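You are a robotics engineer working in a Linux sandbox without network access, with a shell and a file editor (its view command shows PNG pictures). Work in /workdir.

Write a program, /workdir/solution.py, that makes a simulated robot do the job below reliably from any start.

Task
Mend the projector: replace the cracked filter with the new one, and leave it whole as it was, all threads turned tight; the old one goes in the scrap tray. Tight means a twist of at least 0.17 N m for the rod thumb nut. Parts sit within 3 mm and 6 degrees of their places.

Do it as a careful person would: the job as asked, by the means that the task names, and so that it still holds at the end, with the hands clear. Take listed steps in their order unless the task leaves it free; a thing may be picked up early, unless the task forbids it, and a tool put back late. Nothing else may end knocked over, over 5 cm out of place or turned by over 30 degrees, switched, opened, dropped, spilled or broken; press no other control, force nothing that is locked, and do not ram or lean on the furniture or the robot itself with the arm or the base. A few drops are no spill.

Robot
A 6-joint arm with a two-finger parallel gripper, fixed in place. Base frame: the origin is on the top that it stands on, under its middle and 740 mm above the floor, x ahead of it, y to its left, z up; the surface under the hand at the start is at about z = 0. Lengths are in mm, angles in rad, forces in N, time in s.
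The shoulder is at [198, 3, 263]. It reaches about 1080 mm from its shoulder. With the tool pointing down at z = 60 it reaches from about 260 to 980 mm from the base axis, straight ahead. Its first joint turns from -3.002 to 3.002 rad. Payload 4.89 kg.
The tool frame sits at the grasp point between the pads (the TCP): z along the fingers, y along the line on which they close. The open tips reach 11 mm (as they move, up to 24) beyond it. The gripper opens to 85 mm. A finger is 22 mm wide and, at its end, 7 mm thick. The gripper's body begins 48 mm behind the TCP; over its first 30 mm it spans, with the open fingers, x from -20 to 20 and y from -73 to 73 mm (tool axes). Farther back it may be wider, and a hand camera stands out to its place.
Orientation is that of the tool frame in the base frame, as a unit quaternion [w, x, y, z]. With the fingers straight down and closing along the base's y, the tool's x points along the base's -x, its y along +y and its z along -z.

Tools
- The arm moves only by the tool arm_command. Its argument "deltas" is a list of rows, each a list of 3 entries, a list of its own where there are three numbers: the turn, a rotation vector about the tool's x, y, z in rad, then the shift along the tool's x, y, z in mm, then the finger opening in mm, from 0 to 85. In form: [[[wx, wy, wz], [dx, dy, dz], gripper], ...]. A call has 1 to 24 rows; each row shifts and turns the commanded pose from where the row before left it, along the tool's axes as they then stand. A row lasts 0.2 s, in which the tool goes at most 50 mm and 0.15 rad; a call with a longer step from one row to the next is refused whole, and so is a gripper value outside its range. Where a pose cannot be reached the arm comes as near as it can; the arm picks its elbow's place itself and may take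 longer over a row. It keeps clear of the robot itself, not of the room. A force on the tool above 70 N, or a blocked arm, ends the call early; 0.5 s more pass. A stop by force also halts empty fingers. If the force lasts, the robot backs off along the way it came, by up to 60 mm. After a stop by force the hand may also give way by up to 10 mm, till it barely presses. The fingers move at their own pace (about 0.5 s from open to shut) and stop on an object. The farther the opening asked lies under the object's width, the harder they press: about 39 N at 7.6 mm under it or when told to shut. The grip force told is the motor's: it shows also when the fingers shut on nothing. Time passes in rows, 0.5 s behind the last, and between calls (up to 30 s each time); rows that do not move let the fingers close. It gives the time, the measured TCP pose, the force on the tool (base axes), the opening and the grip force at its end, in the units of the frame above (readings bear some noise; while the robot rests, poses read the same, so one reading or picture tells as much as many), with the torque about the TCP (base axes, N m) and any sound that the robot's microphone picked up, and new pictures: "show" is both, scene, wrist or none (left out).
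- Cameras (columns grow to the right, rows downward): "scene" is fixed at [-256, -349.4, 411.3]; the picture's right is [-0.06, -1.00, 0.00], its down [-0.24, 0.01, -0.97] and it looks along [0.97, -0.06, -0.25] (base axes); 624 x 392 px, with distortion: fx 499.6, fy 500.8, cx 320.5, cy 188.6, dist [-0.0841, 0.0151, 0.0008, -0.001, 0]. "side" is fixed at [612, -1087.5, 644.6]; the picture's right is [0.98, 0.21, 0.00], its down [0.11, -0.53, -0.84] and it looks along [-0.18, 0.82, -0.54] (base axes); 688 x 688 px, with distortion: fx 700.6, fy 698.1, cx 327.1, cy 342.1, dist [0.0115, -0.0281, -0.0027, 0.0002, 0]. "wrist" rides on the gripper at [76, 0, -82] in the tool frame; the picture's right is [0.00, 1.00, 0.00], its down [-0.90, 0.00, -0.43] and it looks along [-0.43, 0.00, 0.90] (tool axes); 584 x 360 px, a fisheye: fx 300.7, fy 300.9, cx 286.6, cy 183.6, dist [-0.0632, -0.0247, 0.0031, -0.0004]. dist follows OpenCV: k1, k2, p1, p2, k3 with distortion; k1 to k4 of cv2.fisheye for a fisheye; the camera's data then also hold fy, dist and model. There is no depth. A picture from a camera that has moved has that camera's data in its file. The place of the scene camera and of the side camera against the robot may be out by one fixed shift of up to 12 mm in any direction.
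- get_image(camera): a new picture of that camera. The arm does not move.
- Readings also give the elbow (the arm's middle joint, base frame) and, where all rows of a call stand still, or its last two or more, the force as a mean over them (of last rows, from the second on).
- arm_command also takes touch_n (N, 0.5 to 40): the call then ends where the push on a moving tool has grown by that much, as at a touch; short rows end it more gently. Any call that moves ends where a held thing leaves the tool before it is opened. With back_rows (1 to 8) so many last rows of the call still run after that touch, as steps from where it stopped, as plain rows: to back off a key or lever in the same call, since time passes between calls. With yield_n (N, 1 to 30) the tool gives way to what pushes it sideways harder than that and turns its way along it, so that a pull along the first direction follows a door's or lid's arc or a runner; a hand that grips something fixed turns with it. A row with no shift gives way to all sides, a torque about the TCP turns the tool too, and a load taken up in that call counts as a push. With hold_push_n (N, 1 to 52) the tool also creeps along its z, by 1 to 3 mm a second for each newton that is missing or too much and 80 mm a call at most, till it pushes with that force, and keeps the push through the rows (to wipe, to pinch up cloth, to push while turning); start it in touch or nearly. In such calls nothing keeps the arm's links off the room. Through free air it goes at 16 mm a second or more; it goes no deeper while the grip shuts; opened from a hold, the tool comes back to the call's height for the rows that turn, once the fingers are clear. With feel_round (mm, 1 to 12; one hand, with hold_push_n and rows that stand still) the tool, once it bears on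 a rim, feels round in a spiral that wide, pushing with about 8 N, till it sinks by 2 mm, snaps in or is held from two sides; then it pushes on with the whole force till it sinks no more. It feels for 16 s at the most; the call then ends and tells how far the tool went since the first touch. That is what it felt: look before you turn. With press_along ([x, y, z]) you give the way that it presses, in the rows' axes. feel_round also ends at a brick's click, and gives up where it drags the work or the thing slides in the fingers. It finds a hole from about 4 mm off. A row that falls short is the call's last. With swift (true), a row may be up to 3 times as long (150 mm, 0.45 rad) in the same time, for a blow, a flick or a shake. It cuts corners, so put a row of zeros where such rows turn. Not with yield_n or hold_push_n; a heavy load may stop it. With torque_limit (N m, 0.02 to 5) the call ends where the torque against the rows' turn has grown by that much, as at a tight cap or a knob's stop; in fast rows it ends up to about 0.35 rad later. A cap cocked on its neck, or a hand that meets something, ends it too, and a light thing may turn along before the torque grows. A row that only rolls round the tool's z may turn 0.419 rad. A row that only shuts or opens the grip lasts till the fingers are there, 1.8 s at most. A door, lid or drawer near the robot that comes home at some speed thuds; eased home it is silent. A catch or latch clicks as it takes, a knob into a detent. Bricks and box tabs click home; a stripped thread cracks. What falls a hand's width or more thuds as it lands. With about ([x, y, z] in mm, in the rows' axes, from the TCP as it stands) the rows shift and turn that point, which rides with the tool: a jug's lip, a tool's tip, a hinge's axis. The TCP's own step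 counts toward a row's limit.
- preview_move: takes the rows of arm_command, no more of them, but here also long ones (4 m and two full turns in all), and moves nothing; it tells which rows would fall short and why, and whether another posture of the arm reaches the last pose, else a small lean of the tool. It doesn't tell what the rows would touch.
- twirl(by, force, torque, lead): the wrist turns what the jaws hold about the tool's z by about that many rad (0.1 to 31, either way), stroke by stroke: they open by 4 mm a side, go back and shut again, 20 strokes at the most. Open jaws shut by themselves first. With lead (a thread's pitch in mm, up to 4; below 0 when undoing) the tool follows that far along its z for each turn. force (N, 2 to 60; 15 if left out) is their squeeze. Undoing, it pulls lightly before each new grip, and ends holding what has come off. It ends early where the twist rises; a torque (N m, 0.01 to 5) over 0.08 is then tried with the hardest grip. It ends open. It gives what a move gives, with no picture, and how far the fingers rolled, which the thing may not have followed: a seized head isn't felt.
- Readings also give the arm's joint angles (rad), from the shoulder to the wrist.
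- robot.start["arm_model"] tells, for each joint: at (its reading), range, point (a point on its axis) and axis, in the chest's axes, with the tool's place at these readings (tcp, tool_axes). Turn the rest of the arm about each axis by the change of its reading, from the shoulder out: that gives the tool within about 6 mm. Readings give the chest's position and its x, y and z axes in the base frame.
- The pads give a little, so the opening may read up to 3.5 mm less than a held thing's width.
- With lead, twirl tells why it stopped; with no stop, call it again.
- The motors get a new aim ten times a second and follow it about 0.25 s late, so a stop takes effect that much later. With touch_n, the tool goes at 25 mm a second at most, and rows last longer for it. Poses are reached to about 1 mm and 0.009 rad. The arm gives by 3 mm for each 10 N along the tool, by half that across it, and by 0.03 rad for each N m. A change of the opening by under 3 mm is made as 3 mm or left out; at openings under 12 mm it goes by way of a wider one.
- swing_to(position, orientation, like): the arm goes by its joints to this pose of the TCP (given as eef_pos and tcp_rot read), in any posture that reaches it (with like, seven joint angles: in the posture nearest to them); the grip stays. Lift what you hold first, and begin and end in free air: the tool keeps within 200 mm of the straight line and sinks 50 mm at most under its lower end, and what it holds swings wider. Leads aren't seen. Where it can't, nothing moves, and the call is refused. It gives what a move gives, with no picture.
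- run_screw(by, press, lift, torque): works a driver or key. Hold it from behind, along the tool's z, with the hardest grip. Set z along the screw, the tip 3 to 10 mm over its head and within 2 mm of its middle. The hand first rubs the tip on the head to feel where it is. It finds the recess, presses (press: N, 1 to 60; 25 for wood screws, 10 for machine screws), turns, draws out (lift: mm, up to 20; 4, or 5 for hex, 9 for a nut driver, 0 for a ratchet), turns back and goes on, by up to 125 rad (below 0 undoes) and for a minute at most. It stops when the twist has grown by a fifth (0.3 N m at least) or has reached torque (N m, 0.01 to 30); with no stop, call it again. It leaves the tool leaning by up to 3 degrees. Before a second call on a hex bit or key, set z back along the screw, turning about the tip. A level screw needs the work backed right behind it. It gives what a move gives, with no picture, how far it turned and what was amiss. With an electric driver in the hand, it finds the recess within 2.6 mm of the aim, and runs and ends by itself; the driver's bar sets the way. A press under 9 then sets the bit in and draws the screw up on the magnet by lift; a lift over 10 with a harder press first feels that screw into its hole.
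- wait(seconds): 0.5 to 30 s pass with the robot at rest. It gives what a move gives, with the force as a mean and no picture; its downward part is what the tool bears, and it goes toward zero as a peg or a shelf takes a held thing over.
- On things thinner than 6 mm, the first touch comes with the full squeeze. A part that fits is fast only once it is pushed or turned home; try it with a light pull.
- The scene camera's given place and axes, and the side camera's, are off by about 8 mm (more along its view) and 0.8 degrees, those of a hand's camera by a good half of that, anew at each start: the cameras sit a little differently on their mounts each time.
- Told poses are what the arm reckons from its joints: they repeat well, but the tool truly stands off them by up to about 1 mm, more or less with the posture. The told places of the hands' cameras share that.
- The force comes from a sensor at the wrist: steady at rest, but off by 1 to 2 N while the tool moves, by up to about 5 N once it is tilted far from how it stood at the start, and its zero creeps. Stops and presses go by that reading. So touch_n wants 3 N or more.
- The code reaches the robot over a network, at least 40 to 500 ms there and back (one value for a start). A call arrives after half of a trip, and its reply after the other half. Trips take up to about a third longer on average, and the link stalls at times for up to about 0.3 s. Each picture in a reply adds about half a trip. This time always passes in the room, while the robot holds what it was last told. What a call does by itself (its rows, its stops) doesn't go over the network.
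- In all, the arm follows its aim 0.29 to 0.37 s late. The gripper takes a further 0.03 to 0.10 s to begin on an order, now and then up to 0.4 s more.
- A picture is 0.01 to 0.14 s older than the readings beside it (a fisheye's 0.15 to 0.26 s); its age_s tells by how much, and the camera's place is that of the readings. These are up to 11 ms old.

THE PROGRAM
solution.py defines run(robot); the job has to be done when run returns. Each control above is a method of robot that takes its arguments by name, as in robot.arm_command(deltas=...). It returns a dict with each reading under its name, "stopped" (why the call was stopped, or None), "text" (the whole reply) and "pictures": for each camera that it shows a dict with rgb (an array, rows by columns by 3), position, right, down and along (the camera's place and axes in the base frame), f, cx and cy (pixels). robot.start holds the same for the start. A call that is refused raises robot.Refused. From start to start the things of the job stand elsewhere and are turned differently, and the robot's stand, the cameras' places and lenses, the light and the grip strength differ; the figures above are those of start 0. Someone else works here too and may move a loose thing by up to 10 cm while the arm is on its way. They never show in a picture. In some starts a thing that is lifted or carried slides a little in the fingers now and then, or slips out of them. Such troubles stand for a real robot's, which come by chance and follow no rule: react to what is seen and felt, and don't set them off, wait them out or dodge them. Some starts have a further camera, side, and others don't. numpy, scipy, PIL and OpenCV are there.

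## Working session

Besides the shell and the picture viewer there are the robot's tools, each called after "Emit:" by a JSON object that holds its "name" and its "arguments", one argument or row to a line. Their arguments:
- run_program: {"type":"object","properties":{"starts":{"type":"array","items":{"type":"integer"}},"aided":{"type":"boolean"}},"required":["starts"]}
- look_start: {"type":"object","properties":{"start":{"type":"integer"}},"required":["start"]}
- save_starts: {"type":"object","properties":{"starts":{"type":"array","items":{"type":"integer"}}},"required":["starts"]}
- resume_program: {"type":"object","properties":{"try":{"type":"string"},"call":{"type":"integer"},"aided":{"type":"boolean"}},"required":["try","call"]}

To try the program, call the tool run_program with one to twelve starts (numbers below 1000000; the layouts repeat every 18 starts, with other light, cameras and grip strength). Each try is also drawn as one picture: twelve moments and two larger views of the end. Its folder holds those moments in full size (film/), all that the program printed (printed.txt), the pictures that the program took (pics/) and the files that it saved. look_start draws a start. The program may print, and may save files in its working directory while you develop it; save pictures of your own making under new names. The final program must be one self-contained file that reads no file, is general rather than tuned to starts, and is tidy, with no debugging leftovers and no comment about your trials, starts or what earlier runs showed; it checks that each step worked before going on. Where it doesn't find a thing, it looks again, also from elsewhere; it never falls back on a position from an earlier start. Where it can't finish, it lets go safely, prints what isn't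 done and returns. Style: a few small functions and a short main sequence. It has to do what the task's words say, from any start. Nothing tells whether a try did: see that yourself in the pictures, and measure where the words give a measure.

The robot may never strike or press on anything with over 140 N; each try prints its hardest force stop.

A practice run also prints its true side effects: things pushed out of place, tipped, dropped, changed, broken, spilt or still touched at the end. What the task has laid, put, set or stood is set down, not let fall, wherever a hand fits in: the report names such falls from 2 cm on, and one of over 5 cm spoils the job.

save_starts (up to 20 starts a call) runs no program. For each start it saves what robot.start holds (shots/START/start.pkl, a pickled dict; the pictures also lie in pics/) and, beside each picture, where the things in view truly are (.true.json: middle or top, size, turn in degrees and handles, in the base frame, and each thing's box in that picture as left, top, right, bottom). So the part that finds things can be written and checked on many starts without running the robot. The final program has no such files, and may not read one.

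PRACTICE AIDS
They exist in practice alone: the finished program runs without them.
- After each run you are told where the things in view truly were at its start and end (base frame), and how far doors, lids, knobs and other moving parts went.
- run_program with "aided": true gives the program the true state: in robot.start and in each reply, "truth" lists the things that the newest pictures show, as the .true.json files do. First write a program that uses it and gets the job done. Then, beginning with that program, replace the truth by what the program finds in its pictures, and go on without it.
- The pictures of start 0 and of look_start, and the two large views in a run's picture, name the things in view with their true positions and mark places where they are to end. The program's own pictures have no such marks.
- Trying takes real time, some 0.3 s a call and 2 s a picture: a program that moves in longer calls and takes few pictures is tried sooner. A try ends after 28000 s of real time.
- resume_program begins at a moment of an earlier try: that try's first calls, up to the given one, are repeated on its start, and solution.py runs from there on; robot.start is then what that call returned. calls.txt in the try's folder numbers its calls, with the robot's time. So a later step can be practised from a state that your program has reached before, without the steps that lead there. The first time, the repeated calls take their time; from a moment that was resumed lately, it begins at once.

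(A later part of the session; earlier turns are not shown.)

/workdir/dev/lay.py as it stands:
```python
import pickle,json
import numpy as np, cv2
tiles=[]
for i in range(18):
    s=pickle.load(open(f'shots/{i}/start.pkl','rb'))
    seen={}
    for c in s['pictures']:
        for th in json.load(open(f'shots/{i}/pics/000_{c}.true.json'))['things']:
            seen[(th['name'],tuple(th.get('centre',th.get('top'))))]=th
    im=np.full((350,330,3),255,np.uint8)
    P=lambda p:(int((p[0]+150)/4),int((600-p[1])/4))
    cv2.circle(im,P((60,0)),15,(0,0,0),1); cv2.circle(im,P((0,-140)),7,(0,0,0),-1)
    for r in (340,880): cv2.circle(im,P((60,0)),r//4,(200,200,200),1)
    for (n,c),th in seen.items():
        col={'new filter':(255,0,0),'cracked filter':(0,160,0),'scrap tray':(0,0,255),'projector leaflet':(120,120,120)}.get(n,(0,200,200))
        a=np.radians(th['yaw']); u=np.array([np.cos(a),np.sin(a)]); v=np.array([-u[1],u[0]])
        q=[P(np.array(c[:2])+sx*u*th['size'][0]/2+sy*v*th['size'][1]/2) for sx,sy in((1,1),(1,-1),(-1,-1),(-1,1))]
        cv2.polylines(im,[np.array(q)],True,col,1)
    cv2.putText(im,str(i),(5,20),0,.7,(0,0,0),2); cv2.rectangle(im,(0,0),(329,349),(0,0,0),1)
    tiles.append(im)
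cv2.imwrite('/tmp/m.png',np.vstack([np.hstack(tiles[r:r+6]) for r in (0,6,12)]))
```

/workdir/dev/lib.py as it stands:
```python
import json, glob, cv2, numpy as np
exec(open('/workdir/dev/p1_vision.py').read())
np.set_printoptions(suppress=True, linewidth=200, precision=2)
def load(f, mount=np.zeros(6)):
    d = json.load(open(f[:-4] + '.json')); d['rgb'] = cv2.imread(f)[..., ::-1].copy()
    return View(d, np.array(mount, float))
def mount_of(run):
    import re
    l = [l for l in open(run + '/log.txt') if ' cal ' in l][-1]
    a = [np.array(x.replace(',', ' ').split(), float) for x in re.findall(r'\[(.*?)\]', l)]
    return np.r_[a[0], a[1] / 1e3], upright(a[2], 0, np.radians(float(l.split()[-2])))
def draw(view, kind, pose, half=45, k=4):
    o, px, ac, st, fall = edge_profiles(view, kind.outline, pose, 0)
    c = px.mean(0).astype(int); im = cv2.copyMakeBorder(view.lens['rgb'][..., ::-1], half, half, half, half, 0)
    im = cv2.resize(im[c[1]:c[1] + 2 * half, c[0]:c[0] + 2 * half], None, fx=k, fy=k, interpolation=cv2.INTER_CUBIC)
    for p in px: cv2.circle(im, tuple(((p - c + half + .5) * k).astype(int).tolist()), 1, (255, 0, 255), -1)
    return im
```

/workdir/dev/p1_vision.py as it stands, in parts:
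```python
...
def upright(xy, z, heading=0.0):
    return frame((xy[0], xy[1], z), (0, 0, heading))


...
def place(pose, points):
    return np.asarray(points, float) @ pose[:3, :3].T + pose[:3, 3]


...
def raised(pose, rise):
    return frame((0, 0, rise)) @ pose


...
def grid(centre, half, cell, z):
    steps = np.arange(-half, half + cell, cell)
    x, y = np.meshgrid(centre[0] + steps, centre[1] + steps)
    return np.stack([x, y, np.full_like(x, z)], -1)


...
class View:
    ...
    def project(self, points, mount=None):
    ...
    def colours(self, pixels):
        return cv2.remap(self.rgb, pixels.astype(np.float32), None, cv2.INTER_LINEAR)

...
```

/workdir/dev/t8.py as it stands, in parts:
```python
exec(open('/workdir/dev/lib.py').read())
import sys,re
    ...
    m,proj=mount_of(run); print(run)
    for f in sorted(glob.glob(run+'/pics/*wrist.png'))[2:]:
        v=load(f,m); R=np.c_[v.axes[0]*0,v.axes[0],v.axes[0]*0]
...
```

View /workdir/runs/005_start0/film.png

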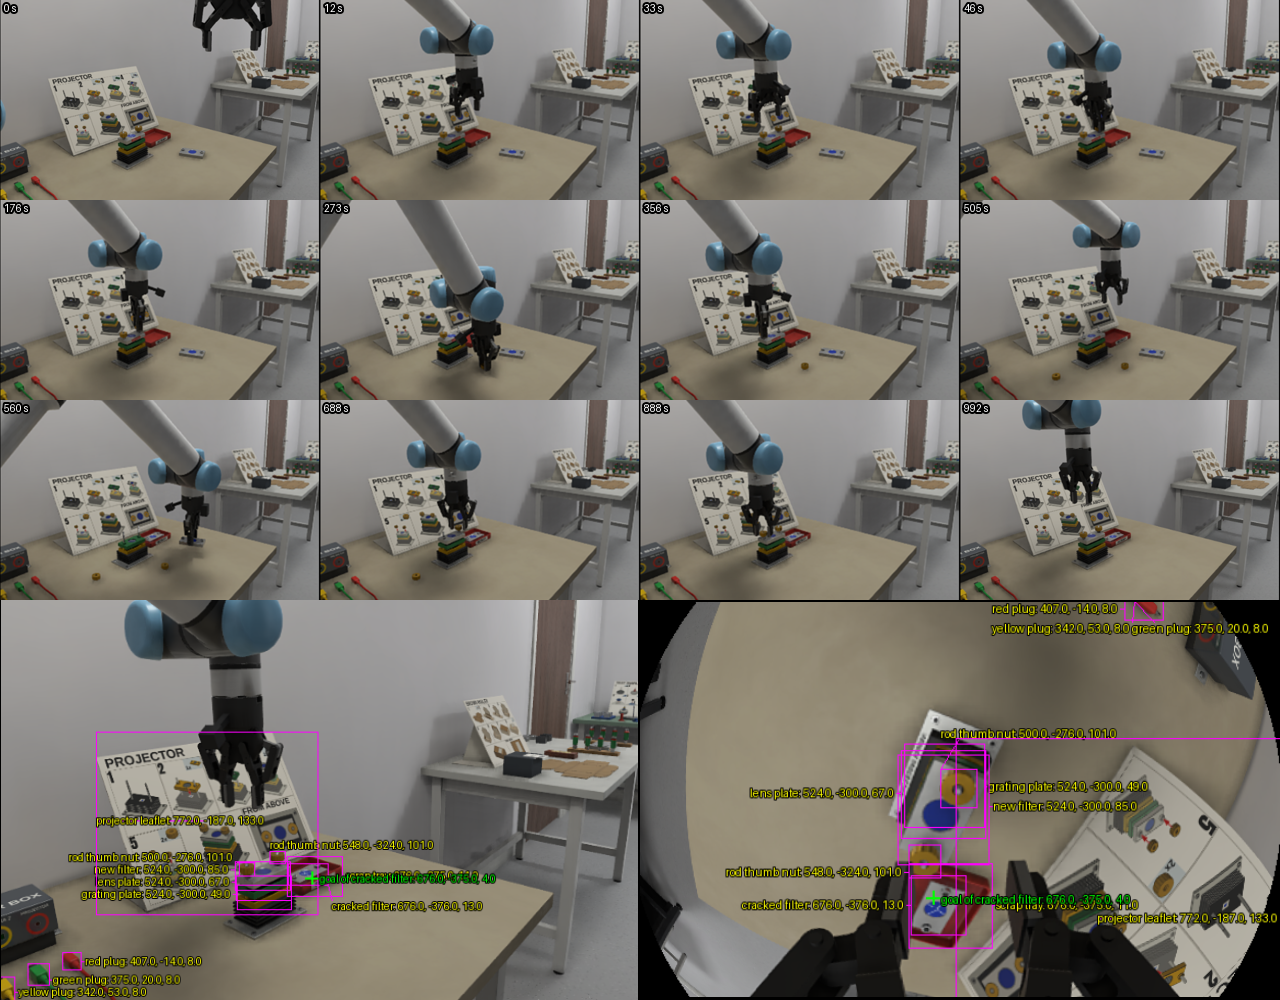

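```bash
cd /workdir; sed -n '24,45p;138,148p' runs/005_start0/trace.txt | cut -c1-520; echo; cat runs/009_start5/log.txt | cut -c1-500 | head -40; cat runs/005_start0/printed.txt
```

```text
24 arm_command {'deltas': (1, 40.0)} {'stopped': None, 'clock': 42.4, 'eef_pos': [548.1, -324.2, 138.7], 'tcp_rot': [0.001, 0.396, 0.918, 0.002], 'wrist_force': [-0.5, 0.4, 0.1], 'moment': [-0.08, -0.08, 0.0], 'grip_width': 39.6, 'finger_force': 0.1}
25 arm_command {'deltas': (5, 40.0), 'touch_n': 7.0} {'stopped': None, 'clock': 44.2, 'eef_pos': [548.3, -324.4, 120.5], 'tcp_rot': [-0.003, 0.4, 0.917, -0.001], 'wrist_force': [0.2, -0.4, 0.1], 'moment': [0.05, 0.05, 0.01], 'grip_width': 39.6, 'finger_force': 0.2}
26 arm_command {'deltas': (1, 15.5)} {'stopped': None, 'clock': 45.6, 'eef_pos': [548.1, -324.5, 120.6], 'tcp_rot': [-0.002, 0.4, 0.917, -0.004], 'wrist_force': [-0.8, -1.1, 0.3], 'mean force': [-0.54, -0.61, 0.34], 'moment': [0.06, 0.03, -0.01], 'grip_width': 24.7, 'finger_force': 32.0}
27 twirl {'by': -31, 'lead': -1.0, 'force': 30, 'torque': 0.8} {'stopped': None, 'clock': 113.0, 'eef_pos': [547.7, -323.4, 122.9], 'tcp_rot': [0.001, 0.784, -0.62, 0.006], 'wrist_force': [-0.4, -0.3, -0.4], 'mean force': [-0.41, -0.43, -0.36], 'moment': [0.05, -0.06, 0.0], 'grip_width': 37.7, 'finger_force': 0.1, 'fingers rolled': -15.184, 'strokes': 6}
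28 twirl {'by': -31, 'lead': -1.0, 'force': 30, 'torque': 0.8} {'stopped': None, 'clock': 176.1, 'eef_pos': [547.4, -323.2, 124.8], 'tcp_rot': [-0.009, 0.787, -0.617, -0.001], 'wrist_force': [0.0, -1.1, -0.2], 'mean force': [-0.07, -0.79, -0.23], 'moment': [0.14, -0.01, 0.03], 'grip_width': 37.7, 'finger_force': 0.0, 'fingers rolled': -12.566, 'strokes': 5}
29 twirl {'by': -31, 'lead': -1.0, 'force': 30, 'torque': 0.8} {'stopped': None, 'clock': 240.6, 'eef_pos': [548.0, -323.5, 126.0], 'tcp_rot': [-0.004, 0.786, -0.618, -0.007], 'wrist_force': [-0.5, 0.2, 0.0], 'mean force': [-0.32, 0.09, 0.11], 'moment': [-0.02, -0.07, 0.01], 'grip_width': 37.2, 'finger_force': 0.1, 'fingers rolled': -12.566, 'strokes': 5}
30 twirl {'by': -31, 'lead': -1.0, 'force': 30, 'torque': 0.8} {'stopped': 'it has come off its thread and is still held', 'clock': 258.4, 'eef_pos': [549.0, -325.5, 131.5], 'tcp_rot': [-0.003, 0.786, -0.618, -0.006], 'wrist_force': [-0.1, 0.5, -0.9], 'moment': [-0.07, -0.02, 0.0], 'grip_width': 24.5, 'finger_force': 39.0, 'fingers rolled': -3.142, 'strokes': 2}
31 arm_command {'deltas': (4, 15.5), 'touch_n': 10.0} {'stopped': None, 'clock': 260.0, 'eef_pos': [548.5, -325.2, 146.3], 'tcp_rot': [-0.003, 0.786, -0.618, -0.006], 'wrist_force': [0.0, 0.3, -1.2], 'moment': [-0.05, 0.0, 0.0], 'grip_width': 24.5, 'finger_force': 38.9}
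32 arm_command {'deltas': (1, 15.5)} {'stopped': None, 'clock': 260.9, 'eef_pos': [548.7, -325.0, 155.1], 'tcp_rot': [-0.003, 0.786, -0.618, -0.006], 'wrist_force': [0.1, 0.1, -0.9], 'moment': [-0.01, 0.02, 0.0], 'grip_width': 24.5, 'finger_force': 38.5}
33 arm_command {'deltas': (1, 15.5), 'show': 'wrist'} {'stopped': None, 'clock': 261.9, 'eef_pos': [548.7, -325.0, 154.9], 'tcp_rot': [-0.003, 0.786, -0.618, -0.006], 'wrist_force': [-0.2, 0.0, -0.6], 'mean force': [-0.08, 0.25, -0.82], 'moment': [0.0, -0.03, 0.0], 'grip_width': 24.5, 'finger_force': 38.5}
34 arm_command {'deltas': (5, 15.5)} {'stopped': None, 'clock': 263.8, 'eef_pos': [548.4, -325.5, 340.1], 'tcp_rot': [-0.003, 0.786, -0.618, -0.006], 'wrist_force': [0.0, -0.2, -0.8], 'moment': [0.02, -0.01, -0.03], 'grip_width': 24.5, 'finger_force': 39.2}
35 arm_command {'deltas': (21, 15.5)} {'stopped': None, 'clock': 268.8, 'eef_pos': [448.2, -404.6, 339.4], 'tcp_rot': [-0.003, 0.497, 0.868, 0.0], 'wrist_force': [-0.3, -0.8, -0.6], 'moment': [0.1, -0.05, 0.03], 'grip_width': 24.5, 'finger_force': 38.8}
36 arm_command {'deltas': (6, 15.5)} {'stopped': None, 'clock': 270.7, 'eef_pos': [448.7, -404.8, 71.6], 'tcp_rot': [0.0, 0.5, 0.866, -0.001], 'wrist_force': [-0.1, 0.2, 0.0], 'moment': [-0.04, 0.0, 0.05], 'grip_width': 24.5, 'finger_force': 38.7}
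37 arm_command {'deltas': (1, 15.5)} {'stopped': None, 'clock': 271.7, 'eef_pos': [447.8, -403.9, 36.3], 'tcp_rot': [0.0, 0.5, 0.866, -0.001], 'wrist_force': [-0.4, 0.1, -0.1], 'moment': [-0.03, -0.04, 0.0], 'grip_width': 24.5, 'finger_force': 39.0}
38 arm_command {'deltas': (4, 15.5), 'touch_n': 5.0} {'stopped': "stopped in row 4: the force on the tool changed by as much as was asked; the commanded pose now lies on the row's line, as far along as the tool got", 'clock': 273.3, 'eef_pos': [448.7, -404.9, 25.9], 'tcp_rot': [0.0, 0.5, 0.866, -0.001], 'wrist_force': [0.2, 0.0, 0.7], 'moment': [0.01, 0.01, 0.01], 'grip_width': 24.5, 'finger_force': 38.7, 'stopped in row 4': "the force on the tool changed by as much as was asked; the commanded pose now lies on the 
39 arm_command {'deltas': (1, 32.5)} {'stopped': None, 'clock': 274.5, 'eef_pos': [448.7, -404.9, 25.8], 'tcp_rot': [0.0, 0.5, 0.866, -0.001], 'wrist_force': [-0.4, -0.4, 0.1], 'mean force': [-0.03, 0.0, 0.32], 'moment': [0.05, -0.04, 0.01], 'grip_width': 32.4, 'finger_force': 0.1}
40 arm_command {'deltas': (2, 32.5)} {'stopped': None, 'clock': 275.6, 'eef_pos': [448.3, -404.5, 86.6], 'tcp_rot': [0.0, 0.5, 0.866, -0.001], 'wrist_force': [-0.4, 0.5, -0.3], 'moment': [-0.06, -0.06, -0.01], 'grip_width': 32.4, 'finger_force': 0.0}
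41 arm_command {'deltas': (1, 40.0)} {'stopped': None, 'clock': 276.8, 'eef_pos': [448.4, -404.6, 86.6], 'tcp_rot': [0.0, 0.5, 0.866, -0.001], 'wrist_force': [-0.7, 0.1, -0.3], 'mean force': [-0.55, 0.21, -0.28], 'moment': [-0.01, -0.1, -0.01], 'grip_width': 40.3, 'finger_force': 0.0}
42 arm_command {'deltas': (6, 40.0)} {'stopped': None, 'clock': 278.8, 'eef_pos': [447.2, -405.0, 340.2], 'tcp_rot': [0.002, 0.5, 0.866, 0.001], 'wrist_force': [-0.2, -0.3, -0.2], 'moment': [0.04, -0.04, -0.01], 'grip_width': 40.3, 'finger_force': 0.0}
43 arm_command {'deltas': (4, 40.0)} {'stopped': None, 'clock': 280.3, 'eef_pos': [498.6, -276.6, 339.7], 'tcp_rot': [0.0, 0.396, 0.918, 0.0], 'wrist_force': [0.2, -0.7, -0.6], 'moment': [0.1, 0.02, 0.03], 'grip_width': 40.3, 'finger_force': 0.1}
44 arm_command {'deltas': (5, 40.0)} {'stopped': None, 'clock': 282.1, 'eef_pos': [500.0, -276.6, 150.5], 'tcp_rot': [-0.001, 0.397, 0.918, 0.002], 'wrist_force': [0.0, -0.4, -0.2], 'moment': [0.04, -0.02, 0.01], 'grip_width': 40.3, 'finger_force': 0.1}
45 arm_command {'deltas': (1, 40.0)} {'stopped': None, 'clock': 283.1, 'eef_pos': [499.5, -276.6, 138.5], 'tcp_rot': [-0.001, 0.401, 0.916, 0.002], 'wrist_force': [-0.2, 0.2, 0.0], 'moment': [-0.06, -0.03, 0.03], 'grip_width': 40.3, 'finger_force': 0.1}
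138 arm_command {'deltas': (1, 15.5), 'show': 'wrist'} {'stopped': None, 'clock': 616.5, 'eef_pos': [547.5, -324.5, 155.6], 'tcp_rot': [0.0, 0.398, 0.917, -0.001], 'wrist_force': [0.8, -0.7, 0.3], 'mean force': [0.69, -0.7, 0.24], 'moment': [0.11, 0.12, 0.03], 'grip_width': 24.5, 'finger_force': 30.8}
139 arm_command {'deltas': (1, 15.5)} {'stopped': None, 'clock': 617.6, 'eef_pos': [547.6, -323.7, 143.2], 'tcp_rot': [0.0, 0.398, 0.917, -0.001], 'wrist_force': [0.4, -0.3, -0.4], 'moment': [0.04, 0.03, 0.02], 'grip_width': 24.5, 'finger_force': 31.3}
140 arm_command {'deltas': (1, 15.5)} {'stopped': None, 'clock': 618.5, 'eef_pos': [547.7, -324.5, 142.9], 'tcp_rot': [-0.001, 0.395, 0.919, 0.002], 'wrist_force': [0.1, -0.2, -0.6], 'moment': [0.02, 0.03, 0.03], 'grip_width': 24.5, 'finger_force': 31.5}
141 arm_command {'deltas': (6, 15.5), 'touch_n': 5.0} {'stopped': "stopped in row 6: the force on the tool changed by as much as was asked; the commanded pose now lies on the row's line, as far along as the tool got", 'clock': 620.5, 'eef_pos': [547.8, -324.6, 127.1], 'tcp_rot': [0.0, 0.395, 0.919, 0.002], 'wrist_force': [0.2, 0.0, 1.1], 'moment': [-0.01, 0.02, 0.02], 'grip_width': 24.5, 'finger_force': 31.1, 'stopped in row 6': "the force on the tool changed by as much as was asked; the commanded pose now lies on 
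142 twirl {'by': 31, 'lead': 1.0, 'force': 30, 'torque': 0.3} {'stopped': None, 'clock': 687.6, 'eef_pos': [546.8, -324.2, 124.0], 'tcp_rot': [0.004, 0.99, -0.141, 0.0], 'wrist_force': [-0.1, -0.3, 0.5], 'mean force': [0.02, -0.59, 0.63], 'moment': [0.04, -0.01, 0.03], 'grip_width': 37.7, 'finger_force': 0.1, 'fingers rolled': 18.326, 'strokes': 7}
143 twirl {'by': 31, 'lead': 1.0, 'force': 30, 'torque': 0.3} {'stopped': None, 'clock': 750.4, 'eef_pos': [546.6, -324.0, 120.9], 'tcp_rot': [0.003, 0.99, -0.143, -0.004], 'wrist_force': [0.0, 0.0, 0.1], 'mean force': [0.02, 0.24, 0.2], 'moment': [-0.02, 0.0, 0.0], 'grip_width': 37.7, 'finger_force': 0.1, 'fingers rolled': 15.708, 'strokes': 6}
144 twirl {'by': 31, 'lead': 1.0, 'force': 30, 'torque': 0.3} {'stopped': 'the twist at the wrist rose to the torque asked for', 'clock': 787.8, 'eef_pos': [549.8, -325.9, 118.6], 'tcp_rot': [-0.001, 0.375, 0.927, -0.004], 'wrist_force': [-0.5, 0.2, 0.8], 'mean force': [-0.22, 0.0, 0.27], 'moment': [-0.05, -0.07, 0.02], 'grip_width': 37.2, 'finger_force': 0.0, 'fingers rolled': 4.171, 'strokes': 4}
145 arm_command {'deltas': (1, 40.0)} {'stopped': None, 'clock': 788.7, 'eef_pos': [549.8, -325.9, 118.6], 'tcp_rot': [-0.001, 0.375, 0.927, -0.004], 'wrist_force': [0.0, -0.1, 0.5], 'mean force': [-0.21, 0.01, 0.4], 'moment': [0.0, 0.0, 0.02], 'grip_width': 40.3, 'finger_force': 0.1}
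146 arm_command {'deltas': (1, 40.0)} {'stopped': None, 'clock': 789.7, 'eef_pos': [549.1, -325.6, 149.9], 'tcp_rot': [-0.001, 0.375, 0.927, -0.004], 'wrist_force': [-0.1, 0.4, 0.1], 'moment': [-0.07, -0.03, 0.0], 'grip_width': 40.3, 'finger_force': 0.0}
147 arm_command {'deltas': (1, 40.0), 'show': 'wrist'} {'stopped': None, 'clock': 790.7, 'eef_pos': [549.2, -325.6, 150.3], 'tcp_rot': [-0.001, 0.375, 0.927, -0.004], 'wrist_force': [-0.2, 0.5, 0.1], 'mean force': [-0.19, 0.14, 0.09], 'moment': [-0.09, -0.04, 0.0], 'grip_width': 40.3, 'finger_force': 0.0}
148 arm_command {'deltas': (1, 38.5)} {'stopped': None, 'clock': 791.7, 'eef_pos': [549.2, -325.6, 150.3], 'tcp_rot': [-0.001, 0.375, 0.927, -0.004], 'wrist_force': [-0.1, 0.7, 0.3], 'mean force': [-0.21, 0.16, 0.08], 'moment': [-0.11, -0.02, 0.01], 'grip_width': 40.3, 'finger_force': 0.1}

#9 589s truth {'name': 'rod thumb nut', 'centre': [171.0, -583.0, 8.0], 'size': [25.0, 25.0, 15.0], 'yaw': -105.0, 'tilt': 0, 'foot_top_z': [0.0, 15.0]}
#24 622s up take 0.07 [-1.61, 0.71, 0.0, 2.17, 3.33, 1.58, -0.0]
#25 623s 24.8
#29 631s put 6.29 [-1.61, 1.23, 0.0, 0.79, 0.97, 1.57, -0.0] [50.1, -401.0, 404.2]
#34 637s truth {'name': 'rod thumb nut', 'centre': [170.0, -581.0, 13.0], 'size': [25.0, 25.0, 15.0], 'yaw': 177.0, 'tilt': 90, 'foot_top_z': [-2.0, 27.0]}
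#49 670s side take 0.04 [-1.61, 0.7, 0.0, 2.19, 3.33, 1.57, -0.01]
#50 672s 24.4
#54 680s put 2.4 [-1.61, 1.24, 0.0, 0.79, 0.98, 1.57, 0.0] [50.0, -400.8, 401.8]
```

```bash
cd /workdir; python3 dev/lay.py; nproc; free -g
```

```text
2
               total        used        free      shared  buff/cache   available
Mem:               3           0           3           0           0           3
Swap:              0           0           0
```

View /tmp/m.png

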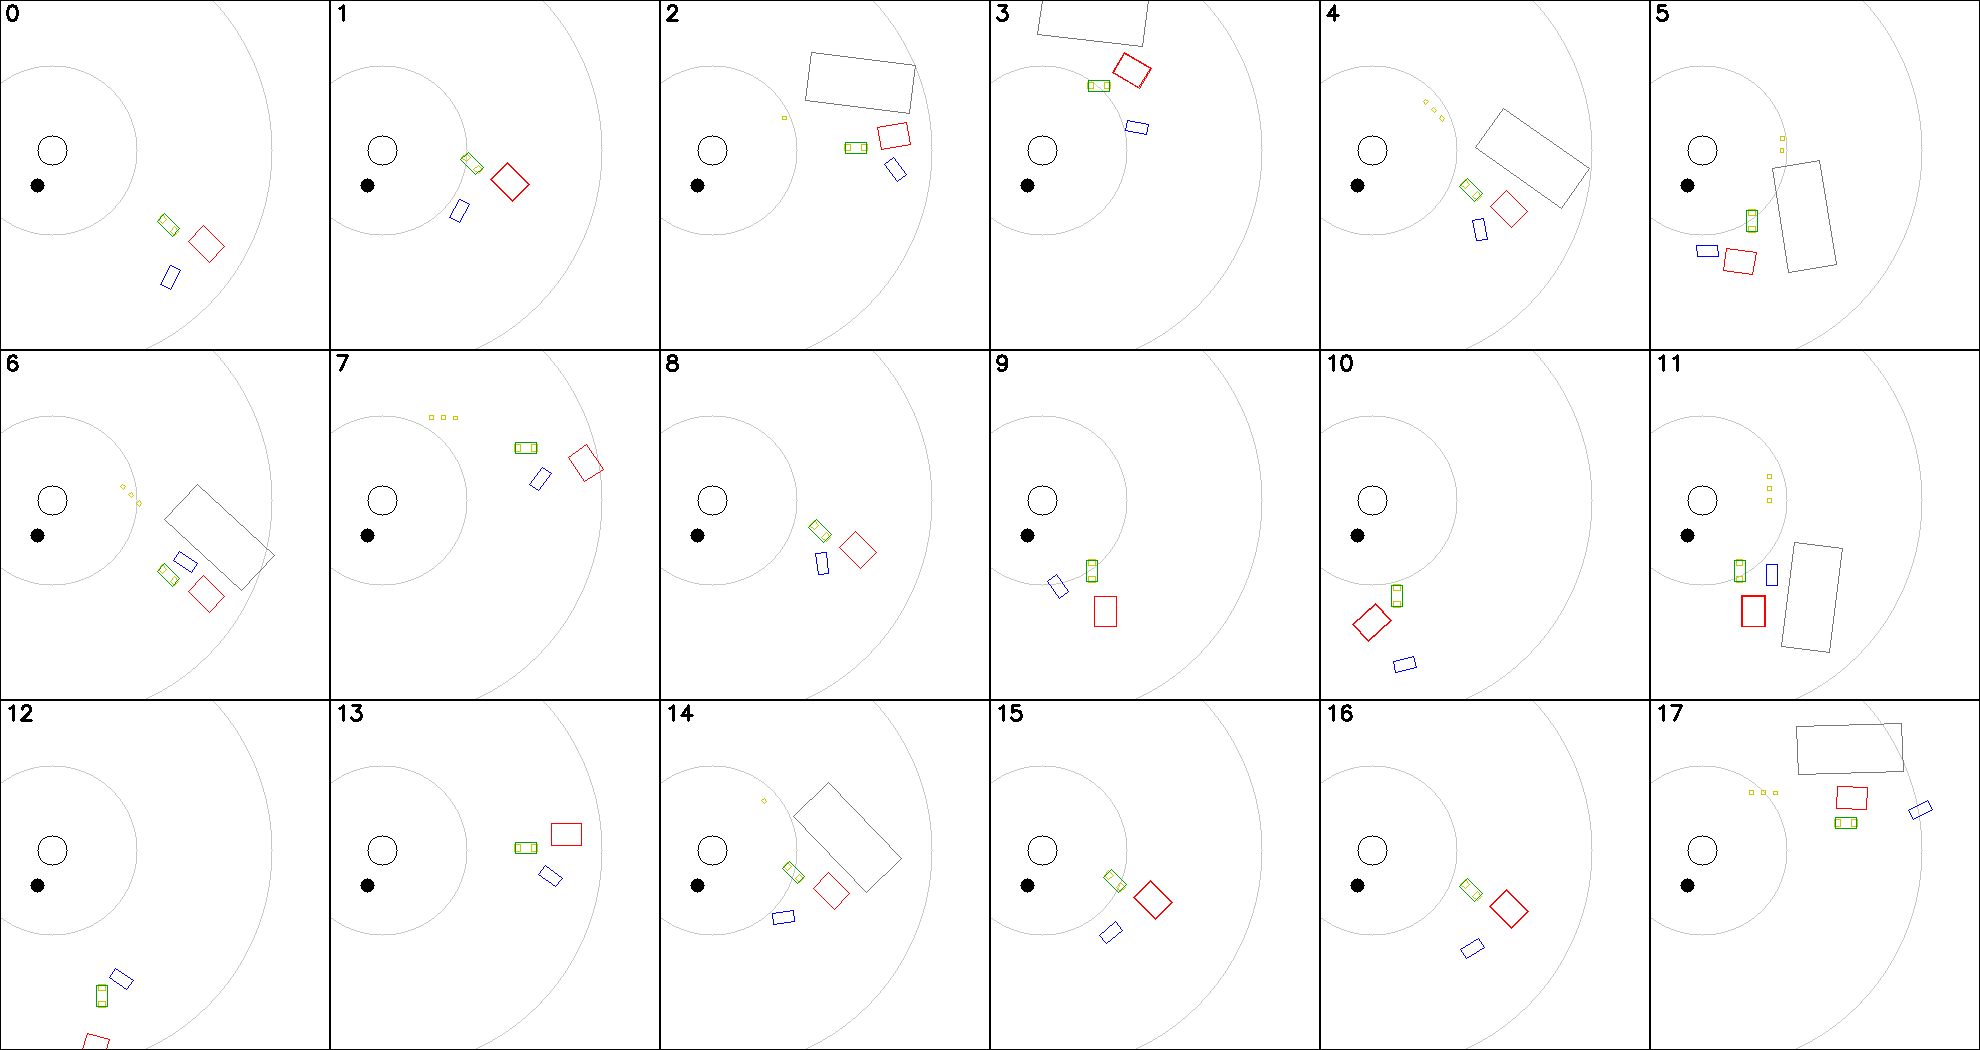

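```bash
cd /workdir; cat runs/008_start5/log.txt | cut -c1-420 | head -40; echo; cat runs/010_start5/log.txt | cut -c1-300; cat dev/e1.py; cat runs/007_start10/log.txt | cut -c1-400
```

```text
#2 580s off [0, 0] feel 4.6 [257.6, -317.4, 125.1]
#4 582s in hand [-1.98  0.27 26.2 ] [-0.  0. -0.] 0.88 was [-2.   0.  26.2]
#4 582s in hand [-3.    0.47 27.  ] [-0.75  2.2   0.02] 0.86 was [-2.   0.  26.2]
#4 582s     [-1.98  0.27 26.2 ]
#9 587s off [2, 0] feel 15.2 [258.6, -317.4, 135.7]
#10 596s STOP stopped in row 1: it sank and bears again, or is held from two sides; the commanded pose is now the measured one [257.6, -317.5, 124.9]
#10 596s {'stopped': 'stopped in row 1: it sank and bears again, or is held from two sides; the commanded pose is now the measured one', 'clock': 595.6, 'eef_pos': [257.6, -317.5, 124.9], 'tcp_rot': [0.005, 0.633, 0.774, -0.003], 'wrist_force': [1.6, -0.5, 0.2], 'mean force': [-1.43, 0.62, 5.88], 'moment': [0.07, 0.12, 0.03], 'grip_width': 24.4, 'finger_force': 41.7, "joints allow a turn about the tool's z of": [2.96
#12 598s in hand [-2.16  0.49 26.2 ] [ 0. -0.  0.] 0.82 was [-2.   0.  26.2]
#12 598s in hand [-2.9   0.61 26.76] [-0.47  1.64  0.01] 0.82 was [-2.   0.  26.2]
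#12 598s     [-2.16  0.49 26.2 ]
#17 603s off [0, -2] feel 16.3 [257.5, -319.4, 136.8]
#18 607s STOP stopped in row 1: it sank and bears again, or is held from two sides; the commanded pose is now the measured one [257.9, -317.6, 124.8]
#18 607s {'stopped': 'stopped in row 1: it sank and bears again, or is held from two sides; the commanded pose is now the measured one', 'clock': 606.8, 'eef_pos': [257.9, -317.6, 124.8], 'tcp_rot': [0.002, 0.636, 0.772, -0.004], 'wrist_force': [0.5, -0.8, 1.1], 'mean force': [0.91, 2.46, 6.0], 'moment': [0.06, 0.05, 0.06], 'grip_width': 24.4, 'finger_force': 40.8, "joints allow a turn about the tool's z of": [2.967,
#20 609s in hand [-2.25  0.25 26.2 ] [ 0. -0.  0.] 0.84 was [-2.   0.  26.2]
#20 609s in hand [-2.76  0.38 26.54] [-0.63  1.49  0.01] 0.88 was [-2.   0.  26.2]
#20 609s     [-2.25  0.25 26.2 ]
#22 611s off [-2.5, 1.5] feel 16.7 [255.1, -315.7, 137.2]
#23 616s STOP stopped in row 1: it sank and bears again, or is held from two sides; the commanded pose is now the measured one [257.6, -317.5, 124.7]
#23 616s {'stopped': 'stopped in row 1: it sank and bears again, or is held from two sides; the commanded pose is now the measured one', 'clock': 616.1, 'eef_pos': [257.6, -317.5, 124.7], 'tcp_rot': [0.004, 0.633, 0.774, -0.003], 'wrist_force': [0.8, -1.0, 1.4], 'mean force': [0.64, 0.02, 5.97], 'moment': [0.04, 0.1, 0.03], 'grip_width': 24.4, 'finger_force': 42.2, "joints allow a turn about the tool's z of": [2.967,
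#25 618s in hand [-2.48  0.41 26.2 ] [-0.  0.  0.] 0.85 was [-2.   0.  26.2]
#25 618s in hand [-2.84  0.57 26.29] [-0.88  1.91  0.01] 0.88 was [-2.   0.  26.2]
#25 618s     [-2.48  0.41 26.2 ]
#27 621s off [0, 3.5] feel 16.9 [257.8, -314.3, 137.4]
#28 626s STOP stopped in row 1: it sank and bears again, or is held from two sides; the commanded pose is now the measured one [257.6, -317.2, 124.8]
#28 626s {'stopped': 'stopped in row 1: it sank and bears again, or is held from two sides; the commanded pose is now the measured one', 'clock': 625.8, 'eef_pos': [257.6, -317.2, 124.8], 'tcp_rot': [0.006, 0.633, 0.774, -0.004], 'wrist_force': [1.2, -1.2, 0.9], 'mean force': [0.36, -0.16, 6.06], 'moment': [0.09, 0.2, 0.06], 'grip_width': 24.4, 'finger_force': 41.6, "joints allow a turn about the tool's z of": [2.967
#30 628s in hand [-2.4   0.24 26.2 ] [-0. -0.  0.] 0.88 was [-2.   0.  26.2]
#30 628s in hand [-2.87  0.38 26.4 ] [-0.68  2.08  0.02] 0.85 was [-2.   0.  26.2]
#30 628s     [-2.4   0.24 26.2 ]
#32 630s off [1, 0] feel 14.8 [258.3, -317.4, 135.3]
#33 636s STOP stopped in row 1: it sank and bears again, or is held from two sides; the commanded pose is now the measured one [257.9, -317.1, 124.5]
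#33 636s {'stopped': 'stopped in row 1: it sank and bears again, or is held from two sides; the commanded pose is now the measured one', 'clock': 636.5, 'eef_pos': [257.9, -317.1, 124.5], 'tcp_rot': [0.004, 0.633, 0.774, -0.008], 'wrist_force': [0.0, -0.1, 1.0], 'mean force': [0.22, 1.06, 6.5], 'moment': [0.06, 0.07, 0.06], 'grip_width': 24.4, 'finger_force': 41.9, "joints allow a turn about the tool's z of": [2.967,
#35 639s in hand [-2.53 -0.02 26.2 ] [-0. -0.  0.] 0.88 was [-2.   0.  26.2]
#35 639s in hand [-2.98  0.12 26.46] [-0.75  1.62  0.04] 0.91 was [-2.   0.  26.2]
#35 639s     [-2.53 -0.02 26.2 ]
#40 645s off [-1, 0] feel 3.8 [257.8, -317.3, 124.3]
#42 647s in hand [-2.66  0.56 26.2 ] [-0. -0.  0.] 0.84 was [-2.   0.  26.2]
#42 647s in hand [-3.2   0.85 26.43] [-1.38  2.48  0.  ] 0.88 was [-2.   0.  26.2]
#42 647s     [-2.66  0.56 26.2 ]
#47 653s off [0, 1] feel 4.0 [257.8, -317.2, 124.5]
#49 655s in hand [-2.74  0.24 26.2 ] [-0.  0.  0.] 0.91 was [-2.   0.  26.2]

#9 589s truth {'name': 'rod thumb nut', 'centre': [171.0, -581.0, 8.0], 'size': [25.0, 25.0, 15.0], 'yaw': -106.0, 'tilt': 0, 'foot_top_z': [0.0, 15.0]}
#24 622s up take 0.17 [-1.61, 0.71, 0.0, 2.18, 3.33, 1.57, 0.0]
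#25 623s 24.8
#29 631s put 4.29 [-1.61, 1.24, 0.0, 0.79, 0.98, 1.57, 0.0] [50.9, -401.0, 403.1]
#34 637s truth {'name': 'rod thumb nut', 'centre': [170.0, -579.0, 12.0], 'size': [25.0, 25.0, 15.0], 'yaw': 178.0, 'tilt': 90, 'foot_top_z': [-2.0, 27.0]}
#49 670s side take -0.16 [-1.61, 0.7, 0.0, 2.19, 3.33, 1.57, 0.0]
#50 671s 24.4
#54 679s put 2.2 [-1.61, 1.24, 0.0, 0.79, 0.98, 1.57, -0.0] [50.0, -400.8, 402.8]
#59 685s truth {'name': 'rod thumb nut', 'centre': [171.0, -580.0, 8.0], 'size': [25.0, 25.0, 15.0], 'yaw': 96.0, 'tilt': 180, 'foot_top_z': [0.0, 15.0]}
#74 718s down take -0.73 [-1.61, 0.71, 0.0, 2.19, 3.34, 1.57, 0.0]
#75 719s 24.8
#79 727s put 3.67 [-1.61, 1.24, 0.0, 0.77, 0.96, 1.57, 0.01] [50.0, -401.8, 401.1]
#84 733s truth {'name': 'rod thumb nut', 'centre': [172.0, -583.0, 13.0], 'size': [25.0, 25.0, 15.0], 'yaw': -3.0, 'tilt': 90, 'foot_top_z': [0.0, 25.0]}
#99 766s side take -0.26 [-1.61, 0.71, 0.0, 2.18, 3.32, 1.57, 0.0]
#100 768s 15.5
#104 776s put 2.4 [-1.61, 1.24, 0.0, 0.79, 0.98, 1.57, -0.0] [49.9, -402.0, 401.9]
#109 781s truth {'name': 'rod thumb nut', 'centre': [123.0, -506.0, 13.0], 'size': [25.0, 25.0, 15.0], 'yaw': -84.0, 'tilt': 90, 'foot_top_z': [-5.0, 30.0]}
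#124 814s up take -0.13 [-1.74, 0.67, 0.0, 2.42, 3.52, 1.51, -0.12]
#125 816s 15.5
#129 824s put 2.19 [-1.61, 1.24, 0.0, 0.79, 0.98, 1.57, 0.0] [50.1, -402.0, 401.9]
#134 830s truth {'name': 'rod thumb nut', 'centre': [123.0, -508.0, 12.0], 'size': [25.0, 25.0, 15.0], 'yaw': -92.0, 'tilt': 90, 'foot_top_z': [-5.0, 30.0]}


def _exp(robot):
    hand = Hand(robot)
    hand.opening = 35.0
    r = robot.preview_move(deltas=[[[0, 0, 0], [0, 0, -100], 35], [[0, 0, 1.0], [-200, 0, 0], 35]])
    log({k: v for k, v in r.items() if k != "pictures"})
    r = robot.preview_move(deltas=[[[0, 0, 0], [0, 0, -100], 35], [[0, 0, 0], [100, -120, 0], 35], [[0, 0, 0], [0, 0, 100], 35]])
    log({k: v for k, v in r.items() if k != "pictures"})
    r = robot.preview_move(deltas=[[[0, 0, 0], [0, 0, -100], 35]])
    log({k: v for k, v in r.items() if k != "pictures"})
    for i in range(21):
        hand.state = robot.arm_command(deltas=[[[0, 0, 0], [0, 0, 2], 35], [[0, 0, 0], [0, 0, 0], 35], [[0, 0, 0], [0, 0, 0], 35]], **({"show": "wrist"} if i % 5 == 0 else {}))
        s = hand.state
        log(s["eef_pos"], s["mean force"], s["moment"], [(t["name"], t.get("centre"), t.get("tilt")) for t in s.get("truth", []) if "new" in t["name"]])
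        if s["mean force"][2] > 20:
            break
    hand.look()


def run(robot):
    _exp(_Spy(robot))
#1 0s {'stopped': None, 'text': 'every row is in reach', 'every row is in reach': '', 'truth': [{'name': 'grating plate', 'centre': [158.0, -385.0, 49.0], 'size': [84.0, 44.0, 18.0], 'yaw': -90.0, 'tilt': 0, 'foot_top_z': [40.0, 58.0]}, {'name': 'lens plate', 'centre': [158.0, -385.0, 67.0], 'size': [84.0, 44.0, 18.0], 'yaw': -90.0, 'tilt': 0, 'foot_top_z': [58.0, 76.0]}, {'name': 'new filter', 'c
#2 0s {'stopped': None, 'text': "would fall short: row 2, 3 (row 2: the arm would meet the robot's body; short by 63.0 mm and 0.0 rad; no clear posture reaches the last pose from here; it does with the tool turned by [0.0, 0.262, 0.0] rad about the base axes)", 'would fall short': "row 2, 3 (row 2: the arm would meet the robot's body; short by 63.0 mm and 0.0 rad; no clear posture reaches the last
#3 0s {'stopped': None, 'text': 'every row is in reach', 'every row is in reach': '', 'truth': [{'name': 'grating plate', 'centre': [158.0, -385.0, 49.0], 'size': [84.0, 44.0, 18.0], 'yaw': -90.0, 'tilt': 0, 'foot_top_z': [40.0, 58.0]}, {'name': 'lens plate', 'centre': [158.0, -385.0, 67.0], 'size': [84.0, 44.0, 18.0], 'yaw': -90.0, 'tilt': 0, 'foot_top_z': [58.0, 76.0]}, {'name': 'new filter', 'c
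#4 574s [157.8, -384.8, 138.5] [-0.71, 0.23, -0.93] [-0.05, -0.08, 0.03] [['new filter', [158.0, -385.0, 123.0], 0]]
#5 576s [158.0, -384.7, 136.2] [-0.27, 0.05, -0.88] [-0.01, -0.03, 0.01] [['new filter', [158.0, -385.0, 121.0], 0]]
#6 577s [158.1, -384.6, 134.5] [-0.43, 0.1, -0.52] [0.0, -0.04, 0.03] [['new filter', [158.0, -385.0, 119.0], 0]]
#7 578s [158.1, -384.7, 132.2] [-0.39, 0.1, -0.66] [-0.03, -0.03, 0.02] [['new filter', [158.0, -385.0, 117.0], 0]]
#8 580s [158.0, -384.6, 130.5] [-0.41, -0.04, -0.7] [0.03, -0.03, 0.03] [['new filter', [158.0, -385.0, 115.0], 0]]
#9 581s [158.1, -384.8, 128.1] [-0.41, -0.12, -0.55] [0.02, -0.05, 0.02] [['new filter', [158.0, -385.0, 112.0], 0]]
#10 582s [158.1, -384.7, 126.4] [-0.35, -0.14, -0.75] [0.03, -0.05, 0.02] [['new filter', [158.0, -385.0, 111.0], 0]]
#11 584s [158.2, -384.8, 124.6] [-0.21, 0.0, -0.75] [0.02, -0.06, 0.03] [['new filter', [158.0, -385.0, 109.0], 0]]
#12 585s [158.0, -384.8, 122.7] [-0.3, 0.0, -0.77] [-0.01, -0.02, 0.03] [['new filter', [158.0, -385.0, 107.0], 0]]
#13 586s [157.9, -384.7, 120.6] [-0.45, 0.19, -0.91] [-0.03, -0.03, 0.04] [['new filter', [158.0, -385.0, 105.0], 0]]
#14 588s [158.1, -384.7, 118.1] [-0.43, 0.16, -0.7] [-0.04, -0.06, 0.02] [['new filter', [158.0, -385.0, 103.0], 0]]
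#15 589s [158.2, -385.0, 116.9] [-0.37, -0.11, -0.5] [0.03, -0.06, 0.01] [['new filter', [158.0, -385.0, 101.0], 0]]
#16 590s [158.1, -384.8, 114.1] [-0.33, 0.47, -0.61] [-0.05, -0.03, 0.02] [['new filter', [158.0, -386.0, 99.0], 0]]
#17 592s [158.0, -384.9, 112.6] [-0.35, 0.68, -0.3] [-0.02, -0.05, 0.02] [['new filter', [158.0, -385.0, 97.0], 0]]
#18 593s [158.2, -384.6, 110.2] [-0.53, 0.03, -0.57] [-0.01, -0.07, 0.01] [['new filter', [158.0, -385.0, 95.0], 0]]
#19 594s [158.2, -384.9, 108.6] [-0.38, 0.06, -0.65] [0.0, -0.05, 0.04] [['new filter', [158.0, -385.0, 93.0], 0]]
#20 596s [158.1, -384.8, 106.3] [-0.32, 0.23, -0.57] [-0.01, -0.04, 0.03] [['new filter', [158.0, -385.0, 91.0], 0]]
#21 597s [158.2, -384.8, 104.5] [-0.12, 0.14, -0.75] [-0.04, 0.01, 0.02] [['new filter', [158.0, -385.0, 89.0], 0]]
#22 598s [158.1, -384.6, 102.2] [-0.33, 0.35, -0.64] [-0.09, -0.06, 0.02] [['new filter', [158.0, -385.0, 87.0], 0]]
#23 600s [158.3, -384.7, 100.5] [-0.72, -0.04, -0.48] [-0.03, -0.12, 0.02] [['new filter', [158.0, -385.0, 85.0], 0]]
#24 601s [158.3, -384.8, 100.5] [-0.66, 1.48, 5.69] [-0.21, -0.11, 0.01] [['new filter', [158.0, -385.0, 85.0], 0]]
```

```bash
cd /workdir; ls runs/005_start0/pics | head -80 | tr '\n' ' '; cat > /tmp/c.py <<'E'
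exec(open('/workdir/dev/lib.py').read())
import sys
run='runs/005_start0'; m,proj=mount_of(run)
fs=sorted(glob.glob(run+'/pics/*wrist.png'))
tiles=[]
for f in fs:
    v=load(f,m)
    for name,pose in (('old',raised(proj,76)),('new',upright((531.92,-508.66),0,np.radians(64.18)))):
        if np.linalg.norm(v.origin-pose[:3,3])<230:
            pts=grid((0,0),55,.3,12)[60:-60]
            im=v.colours(v.project(place(pose,pts)))
            im=np.clip(im,0,255).astype(np.uint8)[...,::-1].copy()
            cv2.putText(im,name+f[-13:-10],(5,15),0,.5,(0,0,255),1); tiles.append(im)
print(len(tiles))
while len(tiles)%5: tiles.append(tiles[0]*0)
cv2.imwrite('/tmp/m.png',np.vstack([np.hstack(tiles[i:i+5]) for i in range(0,len(tiles),5)]))
E
python3 /tmp/c.py
```

```text
000_scene.json 000_scene.png 000_side.json 000_side.png 000_wrist.json 000_wrist.png 003_wrist.json 003_wrist.png 006_wrist.json 006_wrist.png 009_wrist.json 009_wrist.png 011_wrist.json 011_wrist.png 014_wrist.json 014_wrist.png 016_wrist.json 016_wrist.png 019_wrist.json 019_wrist.png 021_wrist.json 021_wrist.png 023_wrist.json 023_wrist.png 044_wrist.json 044_wrist.png 072_wrist.json 072_wrist.png 083_wrist.json 083_wrist.png 094_wrist.json 094_wrist.png 098_wrist.json 098_wrist.png 110_wrist.json 110_wrist.png 115_wrist.json 115_wrist.png 124_wrist.json 124_wrist.png 133_wrist.json 133_wrist.png 138_wrist.json 138_wrist.png 145_wrist.json 145_wrist.png 150_wrist.json 150_wrist.png 158_wrist.json 158_wrist.png 169_wrist.json 169_wrist.png 175_wrist.json 175_wrist.png 179_wrist.json 179_wrist.png 187_wrist.json 187_wrist.png 200_wrist.json 200_wrist.png 23
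```

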